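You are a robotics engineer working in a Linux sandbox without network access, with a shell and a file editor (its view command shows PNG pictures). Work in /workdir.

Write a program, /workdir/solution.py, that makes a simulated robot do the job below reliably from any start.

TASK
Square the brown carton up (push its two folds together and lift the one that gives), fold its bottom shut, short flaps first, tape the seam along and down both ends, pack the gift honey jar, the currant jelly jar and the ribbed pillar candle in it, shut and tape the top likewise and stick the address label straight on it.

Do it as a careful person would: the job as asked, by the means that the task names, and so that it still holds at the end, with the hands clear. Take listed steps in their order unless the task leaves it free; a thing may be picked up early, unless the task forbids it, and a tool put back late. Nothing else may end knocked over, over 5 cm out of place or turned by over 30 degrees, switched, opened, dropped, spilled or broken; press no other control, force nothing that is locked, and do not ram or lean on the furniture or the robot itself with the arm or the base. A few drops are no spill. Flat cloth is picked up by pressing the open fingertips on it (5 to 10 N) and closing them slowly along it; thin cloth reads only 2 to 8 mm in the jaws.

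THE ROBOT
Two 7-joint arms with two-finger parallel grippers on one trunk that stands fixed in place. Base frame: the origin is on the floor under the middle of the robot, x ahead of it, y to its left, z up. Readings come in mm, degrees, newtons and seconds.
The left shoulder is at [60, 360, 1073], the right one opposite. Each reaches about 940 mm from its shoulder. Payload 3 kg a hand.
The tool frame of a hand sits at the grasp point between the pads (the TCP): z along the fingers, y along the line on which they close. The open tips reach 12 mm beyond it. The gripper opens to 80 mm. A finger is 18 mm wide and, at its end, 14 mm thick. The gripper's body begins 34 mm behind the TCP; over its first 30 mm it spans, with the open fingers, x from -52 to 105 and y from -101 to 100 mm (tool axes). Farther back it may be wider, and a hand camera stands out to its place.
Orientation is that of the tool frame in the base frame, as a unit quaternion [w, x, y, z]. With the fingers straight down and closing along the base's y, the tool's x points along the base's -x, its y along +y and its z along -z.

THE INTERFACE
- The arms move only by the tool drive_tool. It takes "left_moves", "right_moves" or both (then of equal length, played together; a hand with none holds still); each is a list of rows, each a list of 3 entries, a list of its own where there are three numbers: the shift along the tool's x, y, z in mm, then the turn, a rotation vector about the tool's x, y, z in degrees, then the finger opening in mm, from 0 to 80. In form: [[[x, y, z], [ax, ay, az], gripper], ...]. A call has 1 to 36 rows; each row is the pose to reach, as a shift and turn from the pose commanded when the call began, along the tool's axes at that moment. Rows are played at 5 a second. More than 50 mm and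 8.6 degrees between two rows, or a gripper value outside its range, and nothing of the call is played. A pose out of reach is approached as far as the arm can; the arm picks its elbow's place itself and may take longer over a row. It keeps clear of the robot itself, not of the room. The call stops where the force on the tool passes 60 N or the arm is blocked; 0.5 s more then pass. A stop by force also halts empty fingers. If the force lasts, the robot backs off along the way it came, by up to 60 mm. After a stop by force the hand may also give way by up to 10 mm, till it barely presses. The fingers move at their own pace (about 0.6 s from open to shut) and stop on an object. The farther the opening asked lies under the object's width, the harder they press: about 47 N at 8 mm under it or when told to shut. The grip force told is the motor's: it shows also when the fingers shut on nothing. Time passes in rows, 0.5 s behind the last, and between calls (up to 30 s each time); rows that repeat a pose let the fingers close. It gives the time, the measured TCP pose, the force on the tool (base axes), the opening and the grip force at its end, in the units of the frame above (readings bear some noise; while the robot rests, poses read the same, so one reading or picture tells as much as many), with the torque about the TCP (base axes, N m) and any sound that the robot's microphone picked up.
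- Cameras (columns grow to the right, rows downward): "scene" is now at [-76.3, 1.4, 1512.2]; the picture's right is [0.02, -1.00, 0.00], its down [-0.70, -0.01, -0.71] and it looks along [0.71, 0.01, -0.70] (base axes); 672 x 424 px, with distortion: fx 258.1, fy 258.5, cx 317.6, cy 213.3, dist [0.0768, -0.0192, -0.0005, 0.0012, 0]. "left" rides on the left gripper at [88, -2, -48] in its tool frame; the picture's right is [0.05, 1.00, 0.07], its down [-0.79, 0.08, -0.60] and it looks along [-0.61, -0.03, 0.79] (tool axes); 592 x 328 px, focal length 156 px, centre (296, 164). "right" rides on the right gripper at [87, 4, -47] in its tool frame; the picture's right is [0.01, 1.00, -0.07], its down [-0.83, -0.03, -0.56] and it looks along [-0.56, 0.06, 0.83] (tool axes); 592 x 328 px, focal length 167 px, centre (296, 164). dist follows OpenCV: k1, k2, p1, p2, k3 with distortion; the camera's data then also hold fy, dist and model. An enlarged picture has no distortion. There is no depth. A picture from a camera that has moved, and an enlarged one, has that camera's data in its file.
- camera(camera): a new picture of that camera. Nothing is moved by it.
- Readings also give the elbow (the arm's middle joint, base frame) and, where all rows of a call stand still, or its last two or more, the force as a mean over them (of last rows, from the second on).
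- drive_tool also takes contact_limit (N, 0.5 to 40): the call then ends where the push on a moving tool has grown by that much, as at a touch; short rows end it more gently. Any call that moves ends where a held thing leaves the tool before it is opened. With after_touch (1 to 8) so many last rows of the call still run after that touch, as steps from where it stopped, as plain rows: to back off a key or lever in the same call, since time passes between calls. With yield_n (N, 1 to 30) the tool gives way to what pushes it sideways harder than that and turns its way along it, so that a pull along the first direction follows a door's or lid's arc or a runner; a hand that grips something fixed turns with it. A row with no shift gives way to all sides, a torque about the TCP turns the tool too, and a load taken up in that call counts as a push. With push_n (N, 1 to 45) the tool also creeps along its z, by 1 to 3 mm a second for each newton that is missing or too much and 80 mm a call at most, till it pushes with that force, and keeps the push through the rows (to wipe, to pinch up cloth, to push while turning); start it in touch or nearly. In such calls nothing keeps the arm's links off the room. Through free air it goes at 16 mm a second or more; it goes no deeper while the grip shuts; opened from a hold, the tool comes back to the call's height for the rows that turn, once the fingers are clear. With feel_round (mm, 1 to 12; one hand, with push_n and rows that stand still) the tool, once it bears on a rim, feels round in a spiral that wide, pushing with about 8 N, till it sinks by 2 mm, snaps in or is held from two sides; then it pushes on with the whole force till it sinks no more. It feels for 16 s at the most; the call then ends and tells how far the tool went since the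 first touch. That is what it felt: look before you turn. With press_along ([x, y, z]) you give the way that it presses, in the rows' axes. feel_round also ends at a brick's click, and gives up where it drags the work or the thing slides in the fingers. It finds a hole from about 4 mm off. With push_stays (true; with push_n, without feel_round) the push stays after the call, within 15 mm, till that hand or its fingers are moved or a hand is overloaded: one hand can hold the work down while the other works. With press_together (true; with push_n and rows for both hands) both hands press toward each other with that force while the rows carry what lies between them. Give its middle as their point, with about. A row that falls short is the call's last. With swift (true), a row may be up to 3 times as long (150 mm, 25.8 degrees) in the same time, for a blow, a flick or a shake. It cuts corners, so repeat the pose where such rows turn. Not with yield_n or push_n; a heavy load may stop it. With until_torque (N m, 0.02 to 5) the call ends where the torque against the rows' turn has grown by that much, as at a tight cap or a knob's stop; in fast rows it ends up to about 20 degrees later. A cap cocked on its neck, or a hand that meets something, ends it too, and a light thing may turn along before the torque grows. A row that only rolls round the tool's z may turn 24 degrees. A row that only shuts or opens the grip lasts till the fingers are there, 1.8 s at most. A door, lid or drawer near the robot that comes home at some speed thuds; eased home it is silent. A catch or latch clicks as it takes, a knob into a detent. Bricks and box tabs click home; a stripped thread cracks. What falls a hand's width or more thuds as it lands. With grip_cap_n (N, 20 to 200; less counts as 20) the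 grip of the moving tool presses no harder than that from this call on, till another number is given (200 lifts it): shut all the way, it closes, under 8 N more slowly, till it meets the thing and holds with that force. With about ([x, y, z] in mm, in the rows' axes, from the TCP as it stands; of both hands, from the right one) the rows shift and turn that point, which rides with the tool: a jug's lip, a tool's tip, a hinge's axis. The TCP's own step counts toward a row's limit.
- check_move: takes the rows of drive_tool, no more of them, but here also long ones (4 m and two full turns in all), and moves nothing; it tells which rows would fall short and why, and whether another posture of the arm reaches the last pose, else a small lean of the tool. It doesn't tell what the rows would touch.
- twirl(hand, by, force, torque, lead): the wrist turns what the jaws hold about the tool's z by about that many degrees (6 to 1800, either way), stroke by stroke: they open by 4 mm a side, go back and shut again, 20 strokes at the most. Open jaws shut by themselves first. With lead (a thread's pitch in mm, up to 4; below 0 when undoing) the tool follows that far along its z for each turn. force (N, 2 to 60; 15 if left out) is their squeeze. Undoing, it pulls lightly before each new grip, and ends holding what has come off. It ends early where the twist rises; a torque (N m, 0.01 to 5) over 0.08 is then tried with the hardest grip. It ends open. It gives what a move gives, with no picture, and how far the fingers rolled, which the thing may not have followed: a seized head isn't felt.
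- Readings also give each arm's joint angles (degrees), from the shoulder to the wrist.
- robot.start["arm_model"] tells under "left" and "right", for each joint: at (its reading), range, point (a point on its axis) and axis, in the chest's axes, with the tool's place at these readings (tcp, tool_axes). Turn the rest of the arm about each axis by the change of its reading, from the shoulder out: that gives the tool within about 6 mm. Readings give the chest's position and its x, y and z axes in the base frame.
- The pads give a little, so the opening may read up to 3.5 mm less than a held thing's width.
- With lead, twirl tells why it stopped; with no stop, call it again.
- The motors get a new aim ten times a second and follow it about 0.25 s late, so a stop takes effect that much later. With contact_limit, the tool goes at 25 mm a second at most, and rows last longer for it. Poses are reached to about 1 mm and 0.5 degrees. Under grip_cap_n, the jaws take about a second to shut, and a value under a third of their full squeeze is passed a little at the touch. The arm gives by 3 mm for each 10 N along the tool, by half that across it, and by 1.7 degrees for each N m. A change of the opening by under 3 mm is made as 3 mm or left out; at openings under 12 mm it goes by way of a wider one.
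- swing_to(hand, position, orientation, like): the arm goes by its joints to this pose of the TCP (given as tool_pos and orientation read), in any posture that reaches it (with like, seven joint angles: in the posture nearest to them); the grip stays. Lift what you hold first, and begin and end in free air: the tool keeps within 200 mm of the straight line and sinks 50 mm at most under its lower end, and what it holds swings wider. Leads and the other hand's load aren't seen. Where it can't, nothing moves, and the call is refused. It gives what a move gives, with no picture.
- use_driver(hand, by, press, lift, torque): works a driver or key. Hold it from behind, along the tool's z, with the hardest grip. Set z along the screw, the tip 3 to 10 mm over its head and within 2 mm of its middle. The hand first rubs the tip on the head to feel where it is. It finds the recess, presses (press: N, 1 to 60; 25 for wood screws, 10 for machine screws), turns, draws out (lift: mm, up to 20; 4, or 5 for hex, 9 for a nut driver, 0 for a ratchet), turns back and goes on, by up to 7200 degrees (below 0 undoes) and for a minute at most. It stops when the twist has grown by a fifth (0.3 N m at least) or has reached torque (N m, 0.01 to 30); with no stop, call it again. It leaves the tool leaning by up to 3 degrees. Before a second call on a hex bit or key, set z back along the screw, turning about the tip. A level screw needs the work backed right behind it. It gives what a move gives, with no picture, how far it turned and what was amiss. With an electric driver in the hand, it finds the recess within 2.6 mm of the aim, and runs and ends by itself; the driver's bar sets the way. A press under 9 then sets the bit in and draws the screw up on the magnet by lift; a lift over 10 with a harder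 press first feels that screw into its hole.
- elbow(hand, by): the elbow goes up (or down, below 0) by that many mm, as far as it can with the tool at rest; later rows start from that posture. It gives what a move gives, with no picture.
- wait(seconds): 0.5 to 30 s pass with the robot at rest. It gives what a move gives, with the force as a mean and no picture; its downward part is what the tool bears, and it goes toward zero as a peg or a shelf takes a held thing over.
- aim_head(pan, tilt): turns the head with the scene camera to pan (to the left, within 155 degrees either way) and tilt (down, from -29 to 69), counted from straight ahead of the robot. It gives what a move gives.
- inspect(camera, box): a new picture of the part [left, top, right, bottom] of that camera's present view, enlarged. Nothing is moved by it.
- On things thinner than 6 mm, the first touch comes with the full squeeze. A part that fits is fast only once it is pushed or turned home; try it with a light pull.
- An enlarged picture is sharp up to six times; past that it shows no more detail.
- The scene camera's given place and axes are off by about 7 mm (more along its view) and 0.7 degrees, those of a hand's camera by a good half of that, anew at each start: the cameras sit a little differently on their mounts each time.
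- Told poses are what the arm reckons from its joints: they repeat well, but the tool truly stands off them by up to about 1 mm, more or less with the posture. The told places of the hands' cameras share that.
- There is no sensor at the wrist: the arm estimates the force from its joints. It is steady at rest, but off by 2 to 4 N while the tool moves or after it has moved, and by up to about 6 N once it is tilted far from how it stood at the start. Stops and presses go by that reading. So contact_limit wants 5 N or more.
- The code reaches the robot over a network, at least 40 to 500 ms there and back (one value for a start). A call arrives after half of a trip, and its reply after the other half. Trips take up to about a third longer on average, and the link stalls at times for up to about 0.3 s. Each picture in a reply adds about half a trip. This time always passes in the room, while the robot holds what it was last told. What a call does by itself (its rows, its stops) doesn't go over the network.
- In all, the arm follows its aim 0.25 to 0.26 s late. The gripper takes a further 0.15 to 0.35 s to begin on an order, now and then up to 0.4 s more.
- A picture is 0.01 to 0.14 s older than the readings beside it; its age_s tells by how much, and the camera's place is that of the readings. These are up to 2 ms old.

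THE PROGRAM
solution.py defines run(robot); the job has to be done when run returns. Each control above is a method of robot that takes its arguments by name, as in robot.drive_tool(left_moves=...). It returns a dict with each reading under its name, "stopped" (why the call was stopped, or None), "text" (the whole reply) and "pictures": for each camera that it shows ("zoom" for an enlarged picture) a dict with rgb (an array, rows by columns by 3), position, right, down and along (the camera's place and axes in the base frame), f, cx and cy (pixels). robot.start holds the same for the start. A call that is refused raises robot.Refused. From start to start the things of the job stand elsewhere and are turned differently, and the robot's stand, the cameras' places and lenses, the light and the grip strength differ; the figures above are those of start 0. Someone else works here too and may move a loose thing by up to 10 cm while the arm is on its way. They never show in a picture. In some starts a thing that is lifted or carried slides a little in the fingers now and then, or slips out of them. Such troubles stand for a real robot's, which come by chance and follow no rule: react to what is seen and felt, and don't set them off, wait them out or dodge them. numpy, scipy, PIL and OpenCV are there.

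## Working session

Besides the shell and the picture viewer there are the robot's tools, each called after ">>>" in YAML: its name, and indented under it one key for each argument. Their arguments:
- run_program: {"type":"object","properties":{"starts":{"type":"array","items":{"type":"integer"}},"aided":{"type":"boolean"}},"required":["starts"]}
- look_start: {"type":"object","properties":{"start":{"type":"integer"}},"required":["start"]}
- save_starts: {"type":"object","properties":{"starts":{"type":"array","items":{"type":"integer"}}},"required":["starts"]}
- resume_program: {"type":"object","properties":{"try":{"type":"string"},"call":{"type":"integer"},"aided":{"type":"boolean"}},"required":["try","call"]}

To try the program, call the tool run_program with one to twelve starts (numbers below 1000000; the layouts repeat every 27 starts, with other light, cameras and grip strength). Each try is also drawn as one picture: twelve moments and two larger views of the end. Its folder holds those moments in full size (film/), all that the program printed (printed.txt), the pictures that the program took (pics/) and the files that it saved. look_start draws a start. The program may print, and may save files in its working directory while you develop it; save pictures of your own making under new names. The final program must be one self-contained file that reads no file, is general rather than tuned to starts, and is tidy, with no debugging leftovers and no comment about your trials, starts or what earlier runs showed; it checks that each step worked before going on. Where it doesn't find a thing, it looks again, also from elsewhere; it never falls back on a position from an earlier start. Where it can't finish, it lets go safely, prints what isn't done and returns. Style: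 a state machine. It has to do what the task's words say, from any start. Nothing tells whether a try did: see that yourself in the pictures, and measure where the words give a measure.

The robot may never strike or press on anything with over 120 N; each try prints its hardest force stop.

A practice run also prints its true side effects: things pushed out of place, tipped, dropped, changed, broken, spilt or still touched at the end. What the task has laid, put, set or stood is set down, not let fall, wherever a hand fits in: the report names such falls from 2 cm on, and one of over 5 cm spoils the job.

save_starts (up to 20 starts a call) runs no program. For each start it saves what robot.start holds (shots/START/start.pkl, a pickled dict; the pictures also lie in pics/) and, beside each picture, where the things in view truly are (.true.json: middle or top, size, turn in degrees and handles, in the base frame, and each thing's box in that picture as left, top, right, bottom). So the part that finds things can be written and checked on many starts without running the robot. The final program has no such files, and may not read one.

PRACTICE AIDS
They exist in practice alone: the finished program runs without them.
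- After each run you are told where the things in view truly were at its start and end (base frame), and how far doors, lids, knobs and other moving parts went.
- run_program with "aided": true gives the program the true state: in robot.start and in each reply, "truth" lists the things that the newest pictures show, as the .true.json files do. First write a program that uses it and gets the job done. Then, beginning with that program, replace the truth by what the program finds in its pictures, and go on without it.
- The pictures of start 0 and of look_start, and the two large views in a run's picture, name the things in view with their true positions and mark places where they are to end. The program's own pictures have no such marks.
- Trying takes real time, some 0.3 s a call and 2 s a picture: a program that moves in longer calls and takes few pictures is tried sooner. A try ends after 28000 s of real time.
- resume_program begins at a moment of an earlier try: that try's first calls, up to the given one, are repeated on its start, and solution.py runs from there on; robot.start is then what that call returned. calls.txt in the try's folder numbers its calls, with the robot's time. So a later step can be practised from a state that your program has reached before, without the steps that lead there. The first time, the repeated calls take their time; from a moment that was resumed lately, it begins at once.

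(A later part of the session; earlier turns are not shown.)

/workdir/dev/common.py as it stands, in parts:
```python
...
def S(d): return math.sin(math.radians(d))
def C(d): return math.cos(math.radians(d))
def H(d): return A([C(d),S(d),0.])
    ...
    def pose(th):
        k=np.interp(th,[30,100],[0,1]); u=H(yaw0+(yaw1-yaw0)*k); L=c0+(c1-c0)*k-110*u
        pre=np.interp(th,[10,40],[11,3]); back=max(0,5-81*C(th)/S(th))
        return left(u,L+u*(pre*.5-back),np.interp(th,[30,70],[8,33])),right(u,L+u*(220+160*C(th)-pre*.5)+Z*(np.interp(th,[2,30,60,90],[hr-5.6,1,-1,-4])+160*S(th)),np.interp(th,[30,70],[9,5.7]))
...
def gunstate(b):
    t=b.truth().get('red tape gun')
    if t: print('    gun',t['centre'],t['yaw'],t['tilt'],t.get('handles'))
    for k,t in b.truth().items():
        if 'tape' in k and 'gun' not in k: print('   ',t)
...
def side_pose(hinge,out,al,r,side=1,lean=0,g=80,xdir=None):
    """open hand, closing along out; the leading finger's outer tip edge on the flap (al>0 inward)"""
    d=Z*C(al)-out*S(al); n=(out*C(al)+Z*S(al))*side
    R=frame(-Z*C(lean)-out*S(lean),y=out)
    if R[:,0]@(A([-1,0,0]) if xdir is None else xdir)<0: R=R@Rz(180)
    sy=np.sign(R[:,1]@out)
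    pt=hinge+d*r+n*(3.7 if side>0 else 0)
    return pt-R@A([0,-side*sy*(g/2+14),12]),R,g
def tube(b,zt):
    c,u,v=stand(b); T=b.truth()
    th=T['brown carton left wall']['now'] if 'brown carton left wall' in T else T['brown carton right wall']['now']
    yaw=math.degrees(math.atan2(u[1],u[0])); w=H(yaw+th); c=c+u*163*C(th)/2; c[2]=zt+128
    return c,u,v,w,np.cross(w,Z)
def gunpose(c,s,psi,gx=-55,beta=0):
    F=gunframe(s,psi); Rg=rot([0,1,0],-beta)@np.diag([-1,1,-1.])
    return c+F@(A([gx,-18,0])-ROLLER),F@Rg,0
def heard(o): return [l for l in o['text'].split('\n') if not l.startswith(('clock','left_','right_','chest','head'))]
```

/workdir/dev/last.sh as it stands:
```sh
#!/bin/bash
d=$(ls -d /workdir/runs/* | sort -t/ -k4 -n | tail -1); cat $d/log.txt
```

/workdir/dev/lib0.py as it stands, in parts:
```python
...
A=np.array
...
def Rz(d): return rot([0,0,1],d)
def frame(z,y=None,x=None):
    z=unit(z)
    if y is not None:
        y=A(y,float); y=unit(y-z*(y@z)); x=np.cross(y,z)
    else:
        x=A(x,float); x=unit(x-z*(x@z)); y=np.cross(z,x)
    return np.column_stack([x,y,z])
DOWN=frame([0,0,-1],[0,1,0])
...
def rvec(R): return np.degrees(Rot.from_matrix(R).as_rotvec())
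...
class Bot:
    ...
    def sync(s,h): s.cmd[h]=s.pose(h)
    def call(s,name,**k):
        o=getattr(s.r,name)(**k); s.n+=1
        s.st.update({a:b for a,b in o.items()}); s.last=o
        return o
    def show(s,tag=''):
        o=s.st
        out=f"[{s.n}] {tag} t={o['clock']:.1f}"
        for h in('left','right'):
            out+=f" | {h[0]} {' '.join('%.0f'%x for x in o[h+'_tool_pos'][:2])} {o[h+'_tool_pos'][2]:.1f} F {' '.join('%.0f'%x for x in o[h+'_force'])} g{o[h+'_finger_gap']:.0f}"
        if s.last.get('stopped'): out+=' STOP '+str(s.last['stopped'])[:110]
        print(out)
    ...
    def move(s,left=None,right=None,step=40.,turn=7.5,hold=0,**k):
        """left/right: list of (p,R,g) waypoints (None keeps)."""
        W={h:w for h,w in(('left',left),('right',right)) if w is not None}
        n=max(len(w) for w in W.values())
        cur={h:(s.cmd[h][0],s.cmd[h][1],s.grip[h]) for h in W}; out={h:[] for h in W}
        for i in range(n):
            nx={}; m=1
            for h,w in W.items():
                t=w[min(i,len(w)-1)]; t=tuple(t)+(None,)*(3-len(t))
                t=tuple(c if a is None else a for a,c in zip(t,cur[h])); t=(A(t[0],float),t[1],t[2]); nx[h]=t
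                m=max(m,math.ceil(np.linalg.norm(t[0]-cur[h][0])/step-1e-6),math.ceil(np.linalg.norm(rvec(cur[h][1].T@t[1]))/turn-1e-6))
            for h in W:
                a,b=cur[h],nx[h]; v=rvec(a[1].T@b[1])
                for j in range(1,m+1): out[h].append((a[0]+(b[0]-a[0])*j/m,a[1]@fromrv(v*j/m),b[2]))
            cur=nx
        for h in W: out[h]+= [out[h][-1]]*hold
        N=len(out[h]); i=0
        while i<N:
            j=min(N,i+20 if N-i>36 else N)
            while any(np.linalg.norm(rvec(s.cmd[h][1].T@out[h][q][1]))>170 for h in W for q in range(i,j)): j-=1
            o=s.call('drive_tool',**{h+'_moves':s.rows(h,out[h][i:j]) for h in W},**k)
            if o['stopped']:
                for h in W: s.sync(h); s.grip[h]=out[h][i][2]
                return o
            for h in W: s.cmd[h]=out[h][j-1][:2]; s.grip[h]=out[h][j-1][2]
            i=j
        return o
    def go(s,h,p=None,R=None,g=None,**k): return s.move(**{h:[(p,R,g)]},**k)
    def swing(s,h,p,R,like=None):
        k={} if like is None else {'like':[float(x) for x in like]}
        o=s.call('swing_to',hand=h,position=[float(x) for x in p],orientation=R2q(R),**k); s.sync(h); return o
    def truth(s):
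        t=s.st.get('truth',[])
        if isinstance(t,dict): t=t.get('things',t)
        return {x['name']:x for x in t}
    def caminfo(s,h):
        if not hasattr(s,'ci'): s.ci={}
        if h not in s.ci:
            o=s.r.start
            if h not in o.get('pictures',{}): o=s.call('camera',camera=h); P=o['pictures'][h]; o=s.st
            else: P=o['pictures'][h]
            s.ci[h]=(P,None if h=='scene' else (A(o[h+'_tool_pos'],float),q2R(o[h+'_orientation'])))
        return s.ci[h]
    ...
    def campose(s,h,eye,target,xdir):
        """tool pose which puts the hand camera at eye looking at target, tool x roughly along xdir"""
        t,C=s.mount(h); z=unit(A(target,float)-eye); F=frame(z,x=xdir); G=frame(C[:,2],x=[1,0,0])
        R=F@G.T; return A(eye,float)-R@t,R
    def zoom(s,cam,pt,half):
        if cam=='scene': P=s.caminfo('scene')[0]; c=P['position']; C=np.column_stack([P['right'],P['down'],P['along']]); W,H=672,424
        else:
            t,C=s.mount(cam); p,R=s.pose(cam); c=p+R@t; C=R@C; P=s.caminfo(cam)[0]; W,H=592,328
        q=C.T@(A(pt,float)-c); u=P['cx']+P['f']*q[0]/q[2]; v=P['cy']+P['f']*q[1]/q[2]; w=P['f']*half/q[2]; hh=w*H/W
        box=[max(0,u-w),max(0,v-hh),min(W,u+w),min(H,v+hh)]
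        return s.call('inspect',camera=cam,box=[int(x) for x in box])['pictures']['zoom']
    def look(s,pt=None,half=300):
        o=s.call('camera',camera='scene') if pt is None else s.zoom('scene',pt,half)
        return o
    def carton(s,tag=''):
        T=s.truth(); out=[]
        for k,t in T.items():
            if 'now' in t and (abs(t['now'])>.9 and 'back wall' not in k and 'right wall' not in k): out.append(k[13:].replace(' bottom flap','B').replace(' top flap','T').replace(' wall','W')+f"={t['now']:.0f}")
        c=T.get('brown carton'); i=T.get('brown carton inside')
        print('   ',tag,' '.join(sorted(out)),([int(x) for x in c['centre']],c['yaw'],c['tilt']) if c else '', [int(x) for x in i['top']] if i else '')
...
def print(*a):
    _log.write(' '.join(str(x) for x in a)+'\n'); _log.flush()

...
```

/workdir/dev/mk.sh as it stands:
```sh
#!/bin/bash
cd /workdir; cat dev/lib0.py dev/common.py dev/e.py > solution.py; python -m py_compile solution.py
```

```bash
cd /workdir; cat > dev/e.py <<'E'
def run(robot):
    b=Bot(robot); zt=730; b.call('camera',camera='scene'); b.grip['left']=b.grip['right']=80
    c,u,v,w,n=tube(b,zt); top=c+Z*51.7; print(c,u)
    pr,Rr=b.cmd['right']; pl,Rl=b.cmd['left']
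    b.move(right=[(pr+u*70+Z*1,)],left=[(pl-u*80+Z*4,)],step=15)
    RL=frame(-Z*C(8)+u*S(8),x=-u); pl=top-u*85+Z*13
    p1=side_pose(top-Z*3.7+v*79.6-u*85,v,90,50,1,0)
    b.move(left=[(p1[0]+Z*5,RL,80),(pl+Z*5,RL,24)],step=8); b.carton()
    b.go('left',pl-Z*1,step=3)
    b.move(right=[(pr+u*70-v*50+Z*80,),(A([680,-400,1000]),DOWN)])
    b.move(left=[(pl-Z*1,)]*5,push_n=25,push_stays=True); b.show('hold'); b.carton(); b.look(c,300)
    G=Rz(6); p=A([741,-462,zt+28]); R=G@np.diag([-1,1,-1.])
    b.move(right=[(p+Z*150,R,60),(p+Z*40,R,60)]); b.go('right',p,step=10); b.go('right',g=0,hold=3,grip_cap_n=200); b.show('grasp'); print(b.st['right_grasp_force'])
    b.go('right',p+Z*250)
    s=-u; wall=top+u*(113.6+12)
    b.move(right=[gunpose(wall+u*40+Z*40,s,-25),gunpose(wall+u*25-Z*45,s,-25)],hold=2); b.show('ready'); print(b.st['right_joint angles'],b.n); b.look(c+Z*100,400); gunstate(b)
    for d in(0,4,8,12):
        o=b.move(right=[gunpose(wall-u*d-Z*45,s,-25)],step=4,hold=2); b.show(d); print(heard(o))
    for z in(-30,-15,0):
        o=b.move(right=[gunpose(wall-u*12+Z*z,s,-25)],step=5,hold=2); b.show(z); print(heard(o))
    for a in(30,60,90):
        o=b.move(right=[gunpose(wall-u*12+u*C(a)*0+Z*S(a)*7-u*(a/90)**2*10,s,-25+a/9)],step=3,hold=2); b.show(a); print(heard(o))
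    for d in(50,80):
        o=b.move(right=[gunpose(wall-u*d+Z*7,s,-15)],step=8,hold=2); b.show(d); print(heard(o))
    b.look(wall,200); b.carton(); gunstate(b); b.call('camera',camera='left')
E
dev/mk.sh
```

```text
(no output)
```

>>> resume_program:
  try: "035_start9"
  call: 78
  aided: true

```text
start 9: the program ran to its end; ended at 200 s after 28 calls; force stops 0; side effects: parcel gun is still touched; picture: runs/038_start9/film.png
truly, at the start (base frame, mm): gift honey jar middle [807.0, 313.0, 765.0], turned -30.0 degrees; brown carton inside top [646.0, -42.0, 814.0], turned -86.0 degrees; currant jelly jar middle [709.0, 159.0, 765.0], turned -72.0 degrees; ribbed pillar candle middle [638.0, 315.0, 760.0], turned -141.0 degrees; address label middle [903.0, 125.0, 805.0], turned -94.0 degrees; brown carton front bottom flap middle [599.0, -45.0, 732.0], turned to 0.0 degrees (shut 90.0, open 0.0); brown carton left bottom flap middle [601.0, -15.0, 739.0], turned to 0.0 degrees (shut 90.0, open 0.0); brown carton back bottom flap middle [611.0, -205.0, 741.0], turned to 0.0 degrees (shut 90.0, open 0.0); brown carton left wall middle [686.0, -9.0, 739.0], turned to 2.0 degrees (shut 90.0, open 0.0); brown carton back wall middle [699.0, -198.0, 741.0], turned to 178.0 degrees (shut 90.0, open 0.0); brown carton left top flap middle [770.0, -3.0, 739.0], turned to 0.0 degrees (shut 90.0, open 0.0); brown carton front top flap middle [776.0, -32.0, 732.0], turned to 0.0 degrees (shut 90.0, open 0.0); brown carton back top flap middle [788.0, -192.0, 741.0], turned to 0.0 degrees (shut 90.0, open 0.0); parcel string ball middle [789.0, 449.0, 760.0], turned -117.0 degrees
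truly, at the end (base frame, mm): brown carton middle [705.0, -175.0, 859.0], turned 29.0 degrees; gift honey jar middle [807.0, 313.0, 765.0], turned -30.0 degrees; currant jelly jar middle [709.0, 159.0, 765.0], turned -72.0 degrees; address label middle [903.0, 125.0, 805.0], turned -94.0 degrees; brown carton back wall middle [626.0, -32.0, 859.0], turned to 90.4 degrees (shut 90.0, open 0.0); brown carton back bottom flap middle [636.0, -49.0, 943.0], turned to 29.7 degrees (shut 90.0, open 0.0); red tape gun middle [753.0, -509.0, 977.0], turned -14.0 degrees; brown carton back top flap middle [625.0, -31.0, 770.0], turned to -1.0 degrees (shut 90.0, open 0.0); brown carton left bottom flap middle [603.0, -138.0, 907.0], turned to 84.3 degrees (shut 90.0, open 0.0); brown carton left wall middle [568.0, -158.0, 859.0], turned to 89.6 degrees (shut 90.0, open 0.0); brown carton left top flap middle [568.0, -158.0, 774.0], turned to -0.0 degrees (shut 90.0, open 0.0); brown carton front bottom flap middle [697.0, -160.0, 944.0], turned to 24.5 degrees (shut 90.0, open 0.0); brown carton front top flap middle [705.0, -175.0, 770.0], turned to 0.7 degrees (shut 90.0, open 0.0); order book middle [799.0, -732.0, 741.0], turned -86.0 degrees; label feeder middle [929.0, 123.0, 768.0], turned -94.0 degrees
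truly, parts that move: brown carton front bottom flap turns from 90 (shut) to 0 (open) degrees: 0 at the start, -72.5 to 88.9 on the way, 24.5 at the end; brown carton left bottom flap turns from 90 (shut) to 0 (open) degrees: 0 at the start, 0 to 93.1 on the way, 84.3 at the end; brown carton back bottom flap turns from 90 (shut) to 0 (open) degrees: 0 at the start, -72.3 to 90 on the way, 29.7 at the end; brown carton left wall turns from 90 (shut) to 0 (open) degrees: 2 at the start, 2 to 92.3 on the way, 89.6 at the end; brown carton back wall turns from 90 (shut) to 0 (open) degrees: 178 at the start, 87.7 to 178 on the way, 90.4 at the end; brown carton left top flap turns from 90 (shut) to 0 (open) degrees: 0 at the start, 0 to 0 on the way, -0 at the end; brown carton front top flap turns from 90 (shut) to 0 (open) degrees: 0 at the start, 0 to 3 on the way, 0.7 at the end; brown carton back top flap turns from 90 (shut) to 0 (open) degrees: 0 at the start, -5 to 0 on the way, -1 at the end
```

```bash
cd /workdir; dev/last.sh; python dev/mont.py -c 2 -w 600 last4
```

```text
[654.76106641 -60.00603217 858.        ] [ 0.80901699 -0.58778525  0.        ]
     backB=47 frontB=81 leftB=90 leftW=88 rightB=89 ([687, -154, 859], 27.0, 90) [650, -82, 901]
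[6] hold t=164.1 | l 589 -12 920.9 F -2 0 24 g24 | r 678 -401 997.4 F -0 -0 -1 g80
     backB=53 frontB=25 frontT=1 leftB=88 leftW=88 rightB=89 ([688, -162, 859], 26.0, 90) [652, -89, 901]
[11] grasp t=170.2 | l 589 -12 920.8 F -1 -0 24 g24 | r 737 -465 755.1 F 0 -1 -1 g22
57.9
[13] ready t=175.7 | l 589 -12 920.6 F -0 -2 22 g24 | r 781 -392 1034.9 F -0 -2 -5 g22
[-10.6, 59.4, -1.3, 32.6, 29.3, 107.9, 22.5] 13
    gun [837.0, -401.0, 1018.0] -25.0 34 [[752.0, -380.0, 1056.0]]
[15] 0 t=179.2 | l 589 -11 919.0 F -1 -1 23 g24 | r 778 -414 1023.2 F 0 -1 -4 g22
["right joints allow a turn about the tool's z of: [100.0, -240.0]", 'stops so far: 3, the hardest at 93 N']
[16] 4 t=180.4 | l 589 -12 918.8 F -1 -0 24 g24 | r 777 -418 1020.6 F 0 -1 -3 g22
["right joints allow a turn about the tool's z of: [100.0, -240.0]", 'stops so far: 3, the hardest at 93 N']
[17] 8 t=181.7 | l 589 -12 918.8 F -1 -0 24 g24 | r 777 -421 1018.8 F -0 0 -2 g22
["right joints allow a turn about the tool's z of: [100.0, -240.0]", 'stops so far: 3, the hardest at 93 N']
[18] 12 t=183.0 | l 589 -12 918.7 F -1 -0 24 g24 | r 776 -424 1017.1 F -0 0 -4 g22
["right joints allow a turn about the tool's z of: [100.0, -240.0]", 'stops so far: 3, the hardest at 93 N']
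[19] -30 t=184.7 | l 589 -12 918.7 F -1 -0 24 g24 | r 763 -424 1021.3 F 0 -2 -6 g22
["right joints allow a turn about the tool's z of: [100.0, -240.0]", 'stops so far: 3, the hardest at 93 N']
[20] -15 t=186.3 | l 589 -12 918.6 F -1 -0 24 g24 | r 748 -424 1025.3 F 0 -0 -4 g22
["right joints allow a turn about the tool's z of: [110.0, -240.0]", 'stops so far: 3, the hardest at 93 N']
[21] 0 t=188.0 | l 589 -12 918.6 F -1 -0 24 g24 | r 735 -424 1029.6 F -1 -2 -4 g22
["right joints allow a turn about the tool's z of: [110.0, -240.0]", 'stops so far: 3, the hardest at 93 N']
[22] 30 t=190.8 | l 590 -9 893.2 F -0 0 0 g24 | r 722 -434 1027.3 F -1 -0 -4 g22
["right joints allow a turn about the tool's z of: [110.0, -250.0]", 'stops so far: 3, the hardest at 93 N']
[23] 60 t=193.2 | l 590 -9 893.1 F 0 -0 0 g24 | r 712 -445 1022.9 F 0 0 -3 g22
["right joints allow a turn about the tool's z of: [120.0, -250.0]", 'stops so far: 3, the hardest at 93 N']
[24] 90 t=195.4 | l 590 -9 893.2 F 0 -0 0 g24 | r 704 -459 1017.0 F -0 -0 -3 g22
["right joints allow a turn about the tool's z of: [120.0, -240.0]", 'stops so far: 3, the hardest at 93 N']
[25] 50 t=197.3 | l 590 -9 893.1 F 0 -0 0 g24 | r 700 -482 1003.1 F -1 1 -3 g22
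["right joints allow a turn about the tool's z of: [120.0, -240.0]", 'stops so far: 3, the hardest at 93 N']
[26] 80 t=199.2 | l 590 -9 893.1 F 0 -0 0 g24 | r 696 -508 988.6 F 1 2 -4 g22
["right joints allow a turn about the tool's z of: [130.0, -240.0]", 'stops so far: 3, the hardest at 93 N']
     backB=30 backT=-1 frontB=24 leftB=84 leftW=90 rightB=85 ([705, -175, 859], 29.0, 90) [665, -104, 901]
    gun [753.0, -509.0, 977.0] -14.0 34 [[663.0, -502.0, 1007.0]]
/workdir/runs/038_start9 (1200, 752) ['116_zoom.png', '123_zoom.png', '138_zoom.png', '139_left.png']
```

View /tmp/m.png

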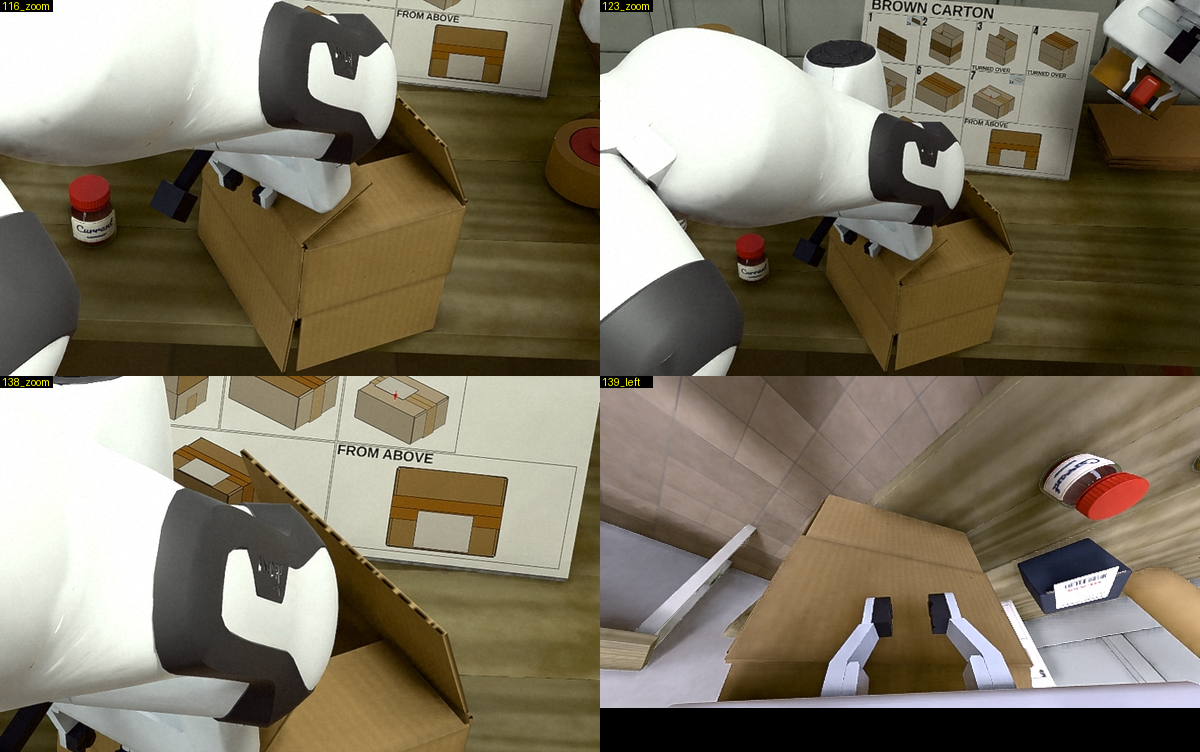

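```bash
cd /workdir
python - <<'E'
s=open('dev/lib0.py').read()
s=s.replace("""            for h in W: s.cmd[h]=out[h][j-1][:2]; s.grip[h]=out[h][j-1][2]
""","""            for h in W: s.cmd[h]=out[h][j-1][:2]; s.grip[h]=out[h][j-1][2]
            for h in W:
                p,R=s.pose(h); e=np.linalg.norm(p-s.cmd[h][0]); a=np.linalg.norm(rvec(R.T@s.cmd[h][1]))
                if (e>30 or a>10) and 'push_n' not in k: raise RuntimeError(f'{h} short by {e:.0f} mm {a:.0f} deg {s.st[h+"_joint angles"]}')
""")
open('dev/lib0.py','w').write(s)
s=open('dev/common.py').read()
s=s.replace("if not l.startswith(('clock','left_','right_','chest','head'))]","if not l.startswith(('clock','left_','right_','chest','head','stops so','left joints','right joints'))]")
s+='''
def run(robot):
    b=Bot(robot)
    try: main(b)
    except Exception as e:
        import traceback; print(traceback.format_exc()[-400:]); b.look()
'''
open('dev/common.py','w').write(s)
E
cat > dev/e.py <<'E'
def main(b):
    zt=730; b.call('camera',camera='scene'); b.grip['left']=b.grip['right']=80
    c,u,v,w,n=tube(b,zt); top=c+Z*51.7; ch=c+Z*48; print(c,u)
    def Q(sg,al,r=55,dz=0,lean=8,dx=0,du=60):
        p,R,g=side_pose(ch+sg*v*79.6+u*du,sg*v,al,r,1,lean); return p+Z*dz+sg*v*dx,R,g
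    b.move(left=[Q(1,90,45,-5,22,0,0)],step=3,hold=2); b.show('press')
    b.move(right=[Q(-1,-72,82,80,0,25),Q(-1,-72,82,-10,0,20)],step=25)
    b.move(right=[Q(-1,*a) for a in[(-72,82,-10,0),(-60,82,-10,0),(-45,82,-10,0),(-30,82,-10,0),(-15,70,0,4),(0,68),(10,66),(20,64),(35,58,0,15),(50,50,0,22),(70,42,0,22),(90,40,0,22),(90,40,-5,22)]],step=12,hold=2); b.show('flap 2'); b.carton()
    b.move(left=[Q(1,70,50,0,22,0,0),Q(1,45,60,0,22,0,0),Q(1,20,70,10,22,0,0),Q(1,20,70,40,22,10,0)],step=20); b.carton()
    RL=frame(-Z*C(8)+u*S(8),x=-u)
    def F(al,r=62,dz=0,g=36):
        pt=ch+v*79.6-u*85+(Z*C(al)-v*S(al))*r+(v*C(al)+Z*S(al))*3.7
        return pt-v*g/2-RL@A([0,0,12])+Z*(dz+1.2),RL,g
    b.move(left=[F(15,62,50,60)]); b.move(left=[F(15,62,0,60),F(30,62,0,60),F(45,62,0,50),F(60),F(75),F(90)],step=12); b.show('both'); b.carton()
    b.move(left=[F(90)]*5,push_n=25,push_stays=True); b.show('hold')
    b.move(right=[Q(-1,90,40,80,22,40),(A([680,-400,1000]),DOWN)]); b.carton(); b.look(c,300)
    G=Rz(6); p=A([741,-462,zt+28]); R=G@np.diag([-1,1,-1.])
    b.move(right=[(p+Z*150,R,60),(p+Z*40,R,60)]); b.go('right',p,step=10); b.go('right',g=0,hold=3,grip_cap_n=200); b.show('grasp'); print(b.st['right_grasp_force'])
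    b.go('right',p+Z*250)
    c,u,v,w,n=tube(b,zt); top=c+Z*51.7; print(c,u)
    s=-u; wall=top+u*(113.6+12)
    Rm=gunpose(wall,s,10)[1]; b.go('right',A([720,-330,1100]),Rm); print(b.st['right_joint angles'])
    b.move(right=[gunpose(wall+u*40+Z*40,s,-25),gunpose(wall+u*25-Z*45,s,-25)],hold=2); b.show('ready'); print(b.st['right_joint angles'],b.n); b.look(c+Z*100,400); gunstate(b)
    for d in(0,4,8,12):
        o=b.move(right=[gunpose(wall-u*d-Z*45,s,-25)],step=4,hold=2); b.show(d); print(heard(o))
    for z in(-30,-15,0):
        o=b.move(right=[gunpose(wall-u*12+Z*z,s,-25)],step=5,hold=2); b.show(z); print(heard(o))
    for a in(30,60,90):
        o=b.move(right=[gunpose(wall-u*12+u*C(a)*0+Z*S(a)*7-u*(a/90)**2*10,s,-25+a/9)],step=3,hold=2); b.show(a); print(heard(o))
    for d in(50,80):
        o=b.move(right=[gunpose(wall-u*d+Z*7,s,-15)],step=8,hold=2); b.show(d); print(heard(o))
    b.look(wall,200); b.carton(); gunstate(b); b.call('camera',camera='left')
E
dev/mk.sh
```

```text
(no output)
```

>>> resume_program:
  try: "035_start9"
  call: 70
  aided: true

```text
start 9: the program ran to its end; ended at 199 s after 32 calls; force stops 0; side effects: parcel back bottom is still touched; parcel front bottom is still touched; parcel gun is still touched; picture: runs/039_start9/film.png
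truly, at the start (base frame, mm): gift honey jar middle [807.0, 313.0, 765.0], turned -30.0 degrees; brown carton inside top [646.0, -42.0, 814.0], turned -86.0 degrees; currant jelly jar middle [709.0, 159.0, 765.0], turned -72.0 degrees; ribbed pillar candle middle [638.0, 315.0, 760.0], turned -141.0 degrees; address label middle [903.0, 125.0, 805.0], turned -94.0 degrees; brown carton front bottom flap middle [599.0, -45.0, 732.0], turned to 0.0 degrees (shut 90.0, open 0.0); brown carton left bottom flap middle [601.0, -15.0, 739.0], turned to 0.0 degrees (shut 90.0, open 0.0); brown carton back bottom flap middle [611.0, -205.0, 741.0], turned to 0.0 degrees (shut 90.0, open 0.0); brown carton left wall middle [686.0, -9.0, 739.0], turned to 2.0 degrees (shut 90.0, open 0.0); brown carton back wall middle [699.0, -198.0, 741.0], turned to 178.0 degrees (shut 90.0, open 0.0); brown carton left top flap middle [770.0, -3.0, 739.0], turned to 0.0 degrees (shut 90.0, open 0.0); brown carton front top flap middle [776.0, -32.0, 732.0], turned to 0.0 degrees (shut 90.0, open 0.0); brown carton back top flap middle [788.0, -192.0, 741.0], turned to 0.0 degrees (shut 90.0, open 0.0); parcel string ball middle [789.0, 449.0, 760.0], turned -117.0 degrees
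truly, at the end (base frame, mm): brown carton middle [609.0, -132.0, 859.0], turned -36.0 degrees; gift honey jar middle [807.0, 313.0, 765.0], turned -30.0 degrees; brown carton inside top [657.0, -65.0, 901.0], turned -36.0 degrees; currant jelly jar middle [709.0, 159.0, 765.0], turned -72.0 degrees; ribbed pillar candle middle [638.0, 315.0, 760.0], turned -141.0 degrees; address label middle [903.0, 125.0, 805.0], turned -94.0 degrees; brown carton left bottom flap middle [601.0, -26.0, 903.0], turned to 90.0 degrees (shut 90.0, open 0.0); brown carton left wall middle [569.0, -1.0, 859.0], turned to 87.9 degrees (shut 90.0, open 0.0); red tape gun middle [766.0, -146.0, 1044.0], turned 144.0 degrees; brown carton front bottom flap middle [633.0, -99.0, 907.0], turned to 90.3 degrees (shut 90.0, open 0.0); brown carton back bottom flap middle [686.0, -35.0, 907.0], turned to 90.3 degrees (shut 90.0, open 0.0); brown carton back wall middle [710.0, -2.0, 859.0], turned to 92.1 degrees (shut 90.0, open 0.0); brown carton left top flap middle [569.0, -1.0, 774.0], turned to -0.0 degrees (shut 90.0, open 0.0); brown carton right bottom flap middle [718.0, -108.0, 903.0], turned to 90.0 degrees (shut 90.0, open 0.0); brown carton front top flap middle [611.0, -130.0, 770.0], turned to 2.7 degrees (shut 90.0, open 0.0); brown carton right wall middle [750.0, -132.0, 859.0], turned to 87.9 degrees (shut 90.0, open 0.0)
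truly, parts that move: brown carton front bottom flap turns from 90 (shut) to 0 (open) degrees: 0 at the start, -72.5 to 90.3 on the way, 90.3 at the end; brown carton left bottom flap turns from 90 (shut) to 0 (open) degrees: 0 at the start, 0 to 93.1 on the way, 90 at the end; brown carton back bottom flap turns from 90 (shut) to 0 (open) degrees: 0 at the start, -72.3 to 90.3 on the way, 90.3 at the end; brown carton left wall turns from 90 (shut) to 0 (open) degrees: 2 at the start, 2 to 87.9 on the way, 87.9 at the end; brown carton back wall turns from 90 (shut) to 0 (open) degrees: 178 at the start, 92.1 to 178 on the way, 92.1 at the end; brown carton left top flap turns from 90 (shut) to 0 (open) degrees: 0 at the start, 0 to 0 on the way, -0 at the end; brown carton front top flap turns from 90 (shut) to 0 (open) degrees: 0 at the start, 0 to 3.1 on the way, 2.7 at the end; brown carton back top flap turns from 90 (shut) to 0 (open) degrees: 0 at the start, -0.2 to 0 on the way, -0.1 at the end
```

```bash
cd /workdir; dev/last.sh | grep -v '^\[\]'; python dev/mont.py -c 2 -w 600 last4
```

```text
[655.76106641 -59.00603217 858.        ] [ 0.80901699 -0.58778525  0.        ]
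[2] press t=140.2 | l 709 14 904.5 F -3 3 20 g80 | r 510 -247 1019.8 F 1 -0 -1 g80
[4] flap 2 t=148.0 | l 708 12 904.7 F -3 1 21 g80 | r 650 -167 903.6 F 0 1 15 g80
     backB=90 frontB=90 frontT=2 leftB=90 leftW=88 rightB=90 ([609, -127, 859], -36.0, 90) [657, -61, 901]
     backB=35 frontB=90 frontT=2 leftB=90 leftW=88 rightB=90 ([609, -127, 859], -36.0, 90) [657, -61, 901]
[7] both t=155.5 | l 586 -6 922.7 F 2 2 11 g36 | r 650 -169 903.5 F -1 -2 14 g80
     backB=90 frontB=90 frontT=2 leftB=90 leftW=88 rightB=90 ([609, -130, 859], -35.0, 90) [656, -63, 901]
[8] hold t=157.2 | l 586 -6 922.3 F -4 6 24 g36 | r 650 -169 903.5 F 0 -1 13 g80
     backB=90 frontB=90 frontT=3 leftB=90 leftW=88 rightB=90 ([608, -131, 859], -36.0, 90) [656, -65, 901]
[14] grasp t=166.9 | l 587 -8 922.3 F -3 3 24 g36 | r 743 -460 756.9 F 2 -0 1 g22
58.0
[659.32059678 -66.82051343 858.        ] [ 0.80901699 -0.58778525  0.        ]
[-17.4, 14.9, 6.2, 117.4, 105.9, 71.4, 34.9]
[17] ready t=176.3 | l 587 -8 922.3 F -3 3 27 g36 | r 875 -221 1027.1 F -0 -1 -4 g22
[-6.1, 45.1, 9.7, 80.5, 108.3, 57.2, 72.0] 17
    gun [869.0, -220.0, 974.0] 145.0 90 [[888.0, -234.0, 1066.0]]
[19] 0 t=179.1 | l 587 -8 922.3 F -3 3 26 g36 | r 855 -207 1027.5 F 2 -1 -5 g22
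[20] 4 t=180.3 | l 587 -8 922.3 F -3 3 26 g36 | r 852 -205 1027.1 F 1 -2 -4 g22
[21] 8 t=181.7 | l 587 -8 922.2 F -4 3 26 g36 | r 849 -203 1028.0 F 4 -3 -4 g22
['heard: rip']
[22] 12 t=183.0 | l 586 -8 922.1 F -4 4 25 g36 | r 847 -202 1028.6 F 5 -4 -4 g22
[23] -30 t=184.7 | l 586 -7 922.0 F -5 5 25 g36 | r 846 -202 1042.8 F 4 -5 -7 g22
['heard: rip']
[24] -15 t=186.3 | l 586 -7 922.0 F -5 5 25 g36 | r 847 -202 1057.1 F 3 -4 -6 g22
['heard: rip']
[25] 0 t=188.0 | l 587 -7 922.0 F -3 5 24 g36 | r 846 -202 1073.8 F 4 -5 -2 g22
['heard: rip']
[26] 30 t=190.1 | l 587 -7 922.0 F -4 4 24 g36 | r 837 -194 1083.2 F 3 -3 -4 g22
[27] 60 t=192.4 | l 588 -8 922.2 F -0 3 24 g36 | r 825 -185 1091.3 F 0 -1 1 g22
[28] 90 t=194.7 | l 588 -8 922.1 F -1 3 24 g36 | r 812 -176 1097.1 F 0 -2 -2 g22
[29] 50 t=196.6 | l 588 -8 922.1 F -1 3 24 g36 | r 790 -160 1096.9 F 0 -2 -2 g22
[30] 80 t=198.4 | l 588 -8 922.1 F -1 3 24 g36 | r 765 -142 1097.3 F 1 -3 -2 g22
     backB=90 frontB=90 frontT=3 leftB=90 leftW=88 rightB=90 ([609, -132, 859], -36.0, 90) 
    gun [766.0, -146.0, 1044.0] 144.0 90 [[773.0, -151.0, 1138.0]]
/workdir/runs/039_start9 (1200, 752) ['111_zoom.png', '119_zoom.png', '134_zoom.png', '135_left.png']
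```

View /tmp/m.png

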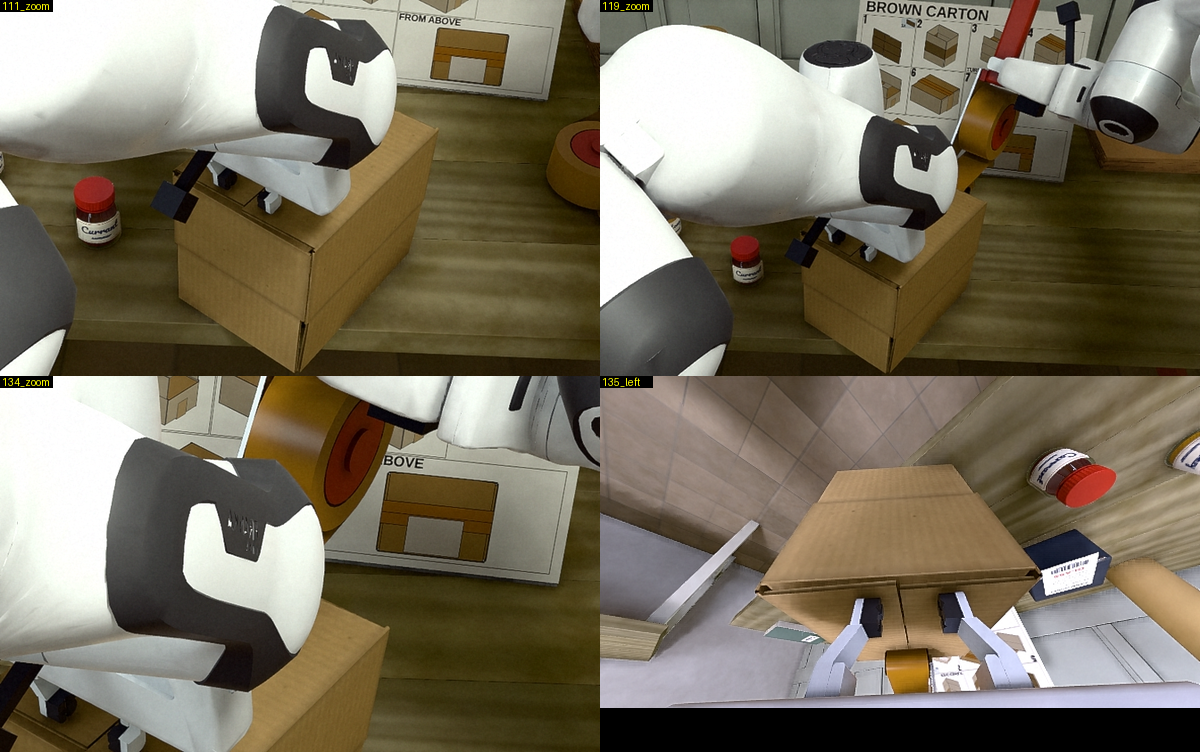

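```bash
cd /workdir; ls runs/039_start9/film; tail -22 runs/039_start9/calls.txt | tr '\n' ';'; python - <<'E'
from PIL import Image
im=Image.open('runs/039_start9/film.png'); print(im.size)
w,h=im.size; im.crop((0,int(h*.55),w,h)).save('/tmp/m.png')
E
```

```text
00_109s.png
01_116s.png
02_122s.png
03_131s.png
04_138s.png
05_138s.png
06_157s.png
07_161s.png
08_174s.png
09_183s.png
10_195s.png
11_199s.png
81 161.0 s inspect;82 163.2 s drive_tool;83 164.7 s drive_tool;84 166.9 s drive_tool;85 169.0 s drive_tool;86 173.6 s drive_tool;87 176.3 s drive_tool;88 176.5 s inspect;89 179.1 s drive_tool;90 180.3 s drive_tool;91 181.7 s drive_tool;92 183.0 s drive_tool;93 184.7 s drive_tool;94 186.3 s drive_tool;95 188.0 s drive_tool;96 190.1 s drive_tool;97 192.4 s drive_tool;98 194.7 s drive_tool;99 196.6 s drive_tool;100 198.4 s drive_tool;101 198.7 s inspect;102 198.9 s camera;(1280, 1000)
```

View /tmp/m.png

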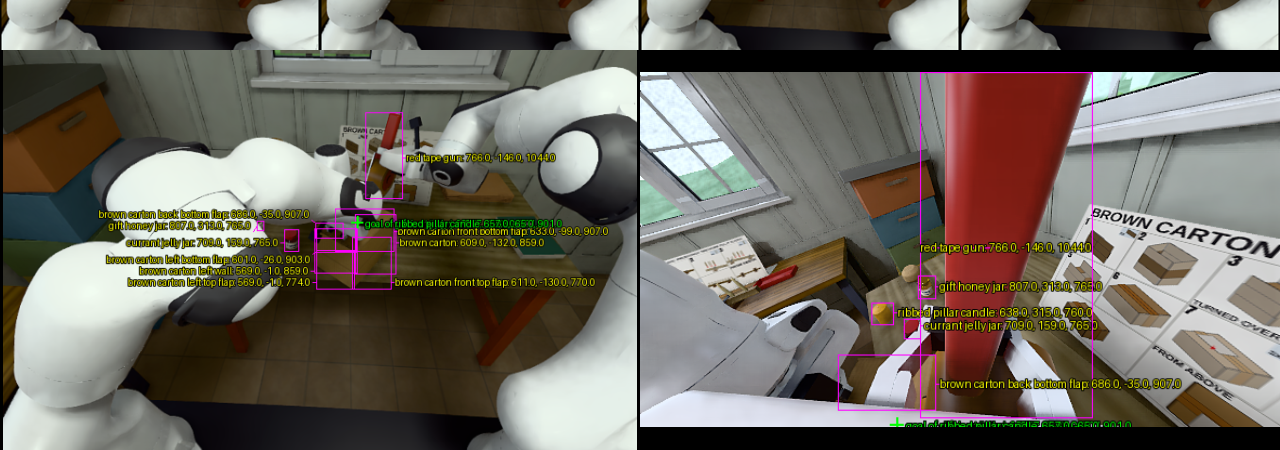

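```bash
cd /workdir; cat > dev/e.py <<'E'
def main(b):
    zt=730; b.grip['right']=0; b.grip['left']=36; b.caminfo('left')
    c=A([659.3,-66.8,858]); u=H(-36); v=np.cross(Z,u); top=c+Z*51.7; s=-u; wall=top+u*125.6
    b.zoom('left',top+u*50+Z*10,90)
    p,R=b.cmd['left']; b.go('left',p+Z*20,step=5,hold=3); b.show('lift'); b.call('camera',camera='left'); b.carton()
    b.go('left',p+Z*80-u*30+v*60)
    P=b.campose('left',top+u*90+v*170+Z*70,top+u*100,-u*0+v); b.swing('left',*P); b.zoom('left',top+u*90,130); b.carton(); gunstate(b); b.show()
    b.look(top,220)
    print(b.truth().keys())
E
dev/mk.sh
```

```text
(no output)
```

>>> resume_program:
  try: "039_start9"
  call: 100
  aided: true

```text
start 9: the program ran to its end; ended at 203 s after 7 calls; force stops 0; side effects: parcel gun is still touched; picture: runs/040_start9/film.png
truly, at the start (base frame, mm): gift honey jar middle [807.0, 313.0, 765.0], turned -30.0 degrees; brown carton inside top [646.0, -42.0, 814.0], turned -86.0 degrees; currant jelly jar middle [709.0, 159.0, 765.0], turned -72.0 degrees; ribbed pillar candle middle [638.0, 315.0, 760.0], turned -141.0 degrees; address label middle [903.0, 125.0, 805.0], turned -94.0 degrees; brown carton front bottom flap middle [599.0, -45.0, 732.0], turned to 0.0 degrees (shut 90.0, open 0.0); brown carton left bottom flap middle [601.0, -15.0, 739.0], turned to 0.0 degrees (shut 90.0, open 0.0); brown carton back bottom flap middle [611.0, -205.0, 741.0], turned to 0.0 degrees (shut 90.0, open 0.0); brown carton left wall middle [686.0, -9.0, 739.0], turned to 2.0 degrees (shut 90.0, open 0.0); brown carton back wall middle [699.0, -198.0, 741.0], turned to 178.0 degrees (shut 90.0, open 0.0); brown carton left top flap middle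 [770.0, -3.0, 739.0], turned to 0.0 degrees (shut 90.0, open 0.0); brown carton front top flap middle [776.0, -32.0, 732.0], turned to 0.0 degrees (shut 90.0, open 0.0); brown carton back top flap middle [788.0, -192.0, 741.0], turned to 0.0 degrees (shut 90.0, open 0.0); parcel string ball middle [789.0, 449.0, 760.0], turned -117.0 degrees
truly, at the end (base frame, mm): brown carton middle [609.0, -131.0, 859.0], turned -36.0 degrees; gift honey jar middle [807.0, 313.0, 765.0], turned -30.0 degrees; brown carton inside top [656.0, -65.0, 901.0], turned -36.0 degrees; currant jelly jar middle [709.0, 159.0, 765.0], turned -72.0 degrees; ribbed pillar candle middle [638.0, 315.0, 760.0], turned -141.0 degrees; address label middle [903.0, 125.0, 805.0], turned -94.0 degrees; red tape gun middle [767.0, -146.0, 1043.0], turned 145.0 degrees; brown carton left bottom flap middle [600.0, -26.0, 903.0], turned to 90.0 degrees (shut 90.0, open 0.0); brown carton left wall middle [568.0, -1.0, 859.0], turned to 87.9 degrees (shut 90.0, open 0.0); brown carton back bottom flap middle [685.0, -35.0, 907.0], turned to 90.3 degrees (shut 90.0, open 0.0); brown carton front bottom flap middle [632.0, -98.0, 907.0], turned to 90.3 degrees (shut 90.0, open 0.0); brown carton back wall middle [709.0, -2.0, 859.0], turned to 92.1 degrees (shut 90.0, open 0.0); brown carton right bottom flap middle [717.0, -107.0, 903.0], turned to 90.0 degrees (shut 90.0, open 0.0); brown carton left top flap middle [568.0, -1.0, 774.0], turned to -0.0 degrees (shut 90.0, open 0.0); brown carton right wall middle [749.0, -132.0, 859.0], turned to 87.9 degrees (shut 90.0, open 0.0); brown carton front top flap middle [610.0, -130.0, 770.0], turned to 2.4 degrees (shut 90.0, open 0.0)
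truly, parts that move: brown carton front bottom flap turns from 90 (shut) to 0 (open) degrees: 0 at the start, -72.4 to 90.3 on the way, 90.3 at the end; brown carton left bottom flap turns from 90 (shut) to 0 (open) degrees: 0 at the start, 0 to 90 on the way, 90 at the end; brown carton back bottom flap turns from 90 (shut) to 0 (open) degrees: 0 at the start, 0 to 90.3 on the way, 90.3 at the end; brown carton left wall turns from 90 (shut) to 0 (open) degrees: 2 at the start, 2 to 87.9 on the way, 87.9 at the end; brown carton back wall turns from 90 (shut) to 0 (open) degrees: 178 at the start, 92.1 to 178 on the way, 92.1 at the end; brown carton left top flap turns from 90 (shut) to 0 (open) degrees: 0 at the start, 0 to 0 on the way, -0 at the end; brown carton front top flap turns from 90 (shut) to 0 (open) degrees: 0 at the start, 0 to 3.1 on the way, 2.4 at the end; brown carton back top flap turns from 90 (shut) to 0 (open) degrees: 0 at the start, -0.4 to 0.6 on the way, 0.2 at the end
```

```bash
cd /workdir; dev/last.sh | grep -v '^\[\]'; python dev/mont.py -c 2 -w 600 last5
```

```text
[3] lift t=201.1 | l 586 -8 931.0 F -0 2 -2 g36 | r 766 -143 1097.0 F 1 -3 -1 g22
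     backB=90 frontB=90 frontT=2 leftB=90 leftW=88 rightB=90 ([608, -131, 859], -36.0, 90) [656, -65, 901]
',hand=h,position=[float(x) for x in p],orientation=R2q(R),**k); s.sync(h); return o
  File "solution.py", line 31, in call
    o=getattr(s.r,name)(**k); s.n+=1
           ~~~~~~~~~~~~^^
Refused: it found no way there; nothing moved

/workdir/runs/040_start9 (1200, 710) ['136_left.png', '137_zoom.png', '140_left.png', '143_scene.png']
```

View /tmp/m.png

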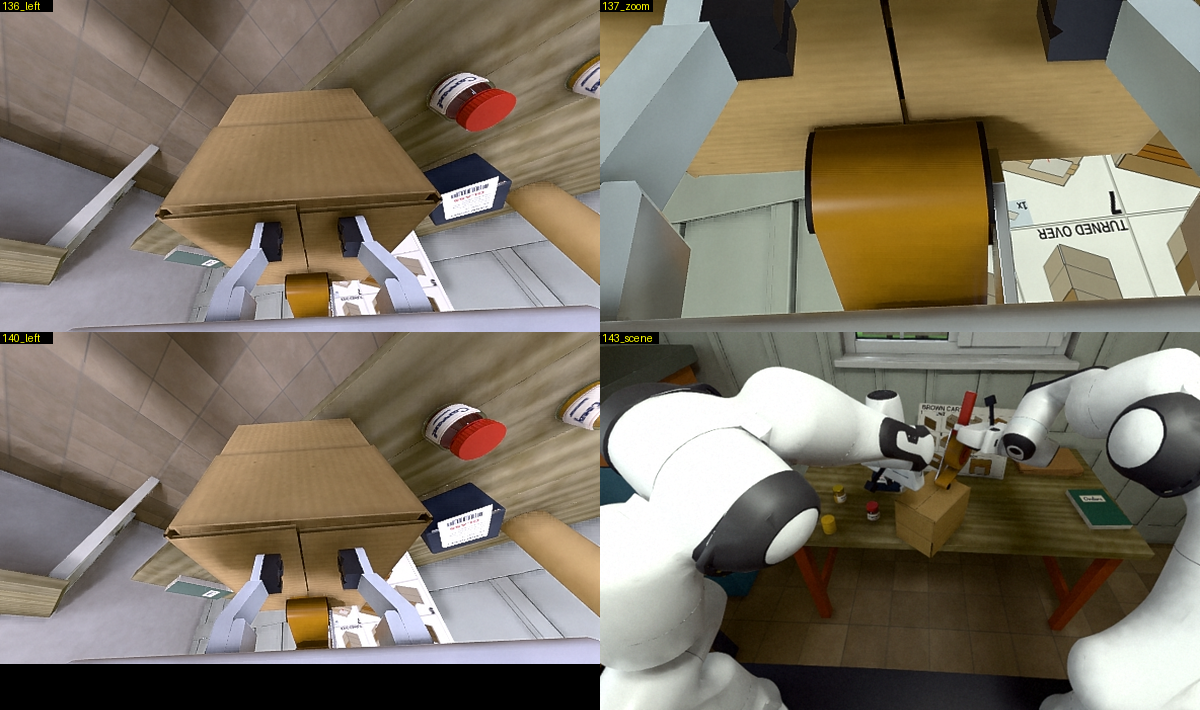

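```bash
cd /workdir; cat > dev/e.py <<'E'
def main(b):
    zt=730; b.grip['right']=0; b.grip['left']=36; b.caminfo('left'); b.caminfo('scene')
    c=A([659.3,-66.8,858]); u=H(-36); v=np.cross(Z,u); top=c+Z*51.7; s=-u; wall=top+u*125.6
    b.cmd['right']=gunpose(wall-u*80+Z*7,s,-15)[:2]
    p,R=b.cmd['left']; b.go('left',p+Z*40,step=8); b.go('left',p+Z*80-u*120+v*150,hold=2); b.sync('left')
    b.look(top+u*70,110); b.show()
    for d,z,psi in((80,3,-15),(95,3,-10),(125,3,0),(155,0,15),(185,0,30)):
        o=b.move(right=[gunpose(wall-u*d+Z*z,s,psi)],step=8,hold=2); b.show(d); print(heard(o))
    b.look(top,170); b.carton(); gunstate(b)
    print(b.st['right_joint angles'])
E
dev/mk.sh
```

```text
(no output)
```

>>> resume_program:
  try: "039_start9"
  call: 100
  aided: true

```text
start 9: the program ran to its end; ended at 216 s after 11 calls; force stops 0; side effects: parcel gun is still touched; picture: runs/041_start9/film.png
truly, at the start (base frame, mm): gift honey jar middle [807.0, 313.0, 765.0], turned -30.0 degrees; brown carton inside top [646.0, -42.0, 814.0], turned -86.0 degrees; currant jelly jar middle [709.0, 159.0, 765.0], turned -72.0 degrees; ribbed pillar candle middle [638.0, 315.0, 760.0], turned -141.0 degrees; address label middle [903.0, 125.0, 805.0], turned -94.0 degrees; brown carton front bottom flap middle [599.0, -45.0, 732.0], turned to 0.0 degrees (shut 90.0, open 0.0); brown carton left bottom flap middle [601.0, -15.0, 739.0], turned to 0.0 degrees (shut 90.0, open 0.0); brown carton back bottom flap middle [611.0, -205.0, 741.0], turned to 0.0 degrees (shut 90.0, open 0.0); brown carton left wall middle [686.0, -9.0, 739.0], turned to 2.0 degrees (shut 90.0, open 0.0); brown carton back wall middle [699.0, -198.0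, 741.0], turned to 178.0 degrees (shut 90.0, open 0.0); brown carton left top flap middle [770.0, -3.0, 739.0], turned to 0.0 degrees (shut 90.0, open 0.0); brown carton front top flap middle [776.0, -32.0, 732.0], turned to 0.0 degrees (shut 90.0, open 0.0); brown carton back top flap middle [788.0, -192.0, 741.0], turned to 0.0 degrees (shut 90.0, open 0.0); parcel string ball middle [789.0, 449.0, 760.0], turned -117.0 degrees
truly, at the end (base frame, mm): brown carton middle [609.0, -130.0, 859.0], turned -36.0 degrees; gift honey jar middle [807.0, 313.0, 765.0], turned -30.0 degrees; brown carton inside top [657.0, -64.0, 901.0], turned -36.0 degrees; currant jelly jar middle [709.0, 159.0, 765.0], turned -72.0 degrees; ribbed pillar candle middle [638.0, 315.0, 760.0], turned -141.0 degrees; address label middle [903.0, 125.0, 805.0], turned -94.0 degrees; red tape gun middle [588.0, -17.0, 1068.0], turned -36.0 degrees; brown carton left bottom flap middle [601.0, -25.0, 903.0], turned to 89.9 degrees (shut 90.0, open 0.0); brown carton left wall middle [569.0, 0.0, 859.0], turned to 87.9 degrees (shut 90.0, open 0.0); brown carton front bottom flap middle [633.0, -97.0, 907.0], turned to 90.2 degrees (shut 90.0, open 0.0); brown carton back bottom flap middle [686.0, -34.0, 907.0], turned to 90.2 degrees (shut 90.0, open 0.0); brown carton back wall middle [709.0, -1.0, 859.0], turned to 92.1 degrees (shut 90.0, open 0.0); brown carton left top flap middle [569.0, 0.0, 774.0], turned to -0.0 degrees (shut 90.0, open 0.0); brown carton front top flap middle [610.0, -129.0, 770.0], turned to 1.6 degrees (shut 90.0, open 0.0); parcel string ball middle [789.0, 449.0, 760.0], turned -117.0 degrees; label feeder middle [929.0, 123.0, 768.0], turned -94.0 degrees
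truly, parts that move: brown carton front bottom flap turns from 90 (shut) to 0 (open) degrees: 0 at the start, 0 to 90.3 on the way, 90.2 at the end; brown carton left bottom flap turns from 90 (shut) to 0 (open) degrees: 0 at the start, 0 to 90 on the way, 89.9 at the end; brown carton back bottom flap turns from 90 (shut) to 0 (open) degrees: 0 at the start, 0 to 90.3 on the way, 90.2 at the end; brown carton left wall turns from 90 (shut) to 0 (open) degrees: 2 at the start, 2 to 87.9 on the way, 87.9 at the end; brown carton back wall turns from 90 (shut) to 0 (open) degrees: 178 at the start, 92.1 to 178 on the way, 92.1 at the end; brown carton left top flap turns from 90 (shut) to 0 (open) degrees: 0 at the start, 0 to 0 on the way, -0 at the end; brown carton front top flap turns from 90 (shut) to 0 (open) degrees: 0 at the start, 0 to 2.7 on the way, 1.6 at the end; brown carton back top flap turns from 90 (shut) to 0 (open) degrees: 0 at the start, 0 to 0 on the way, 0 at the end
```

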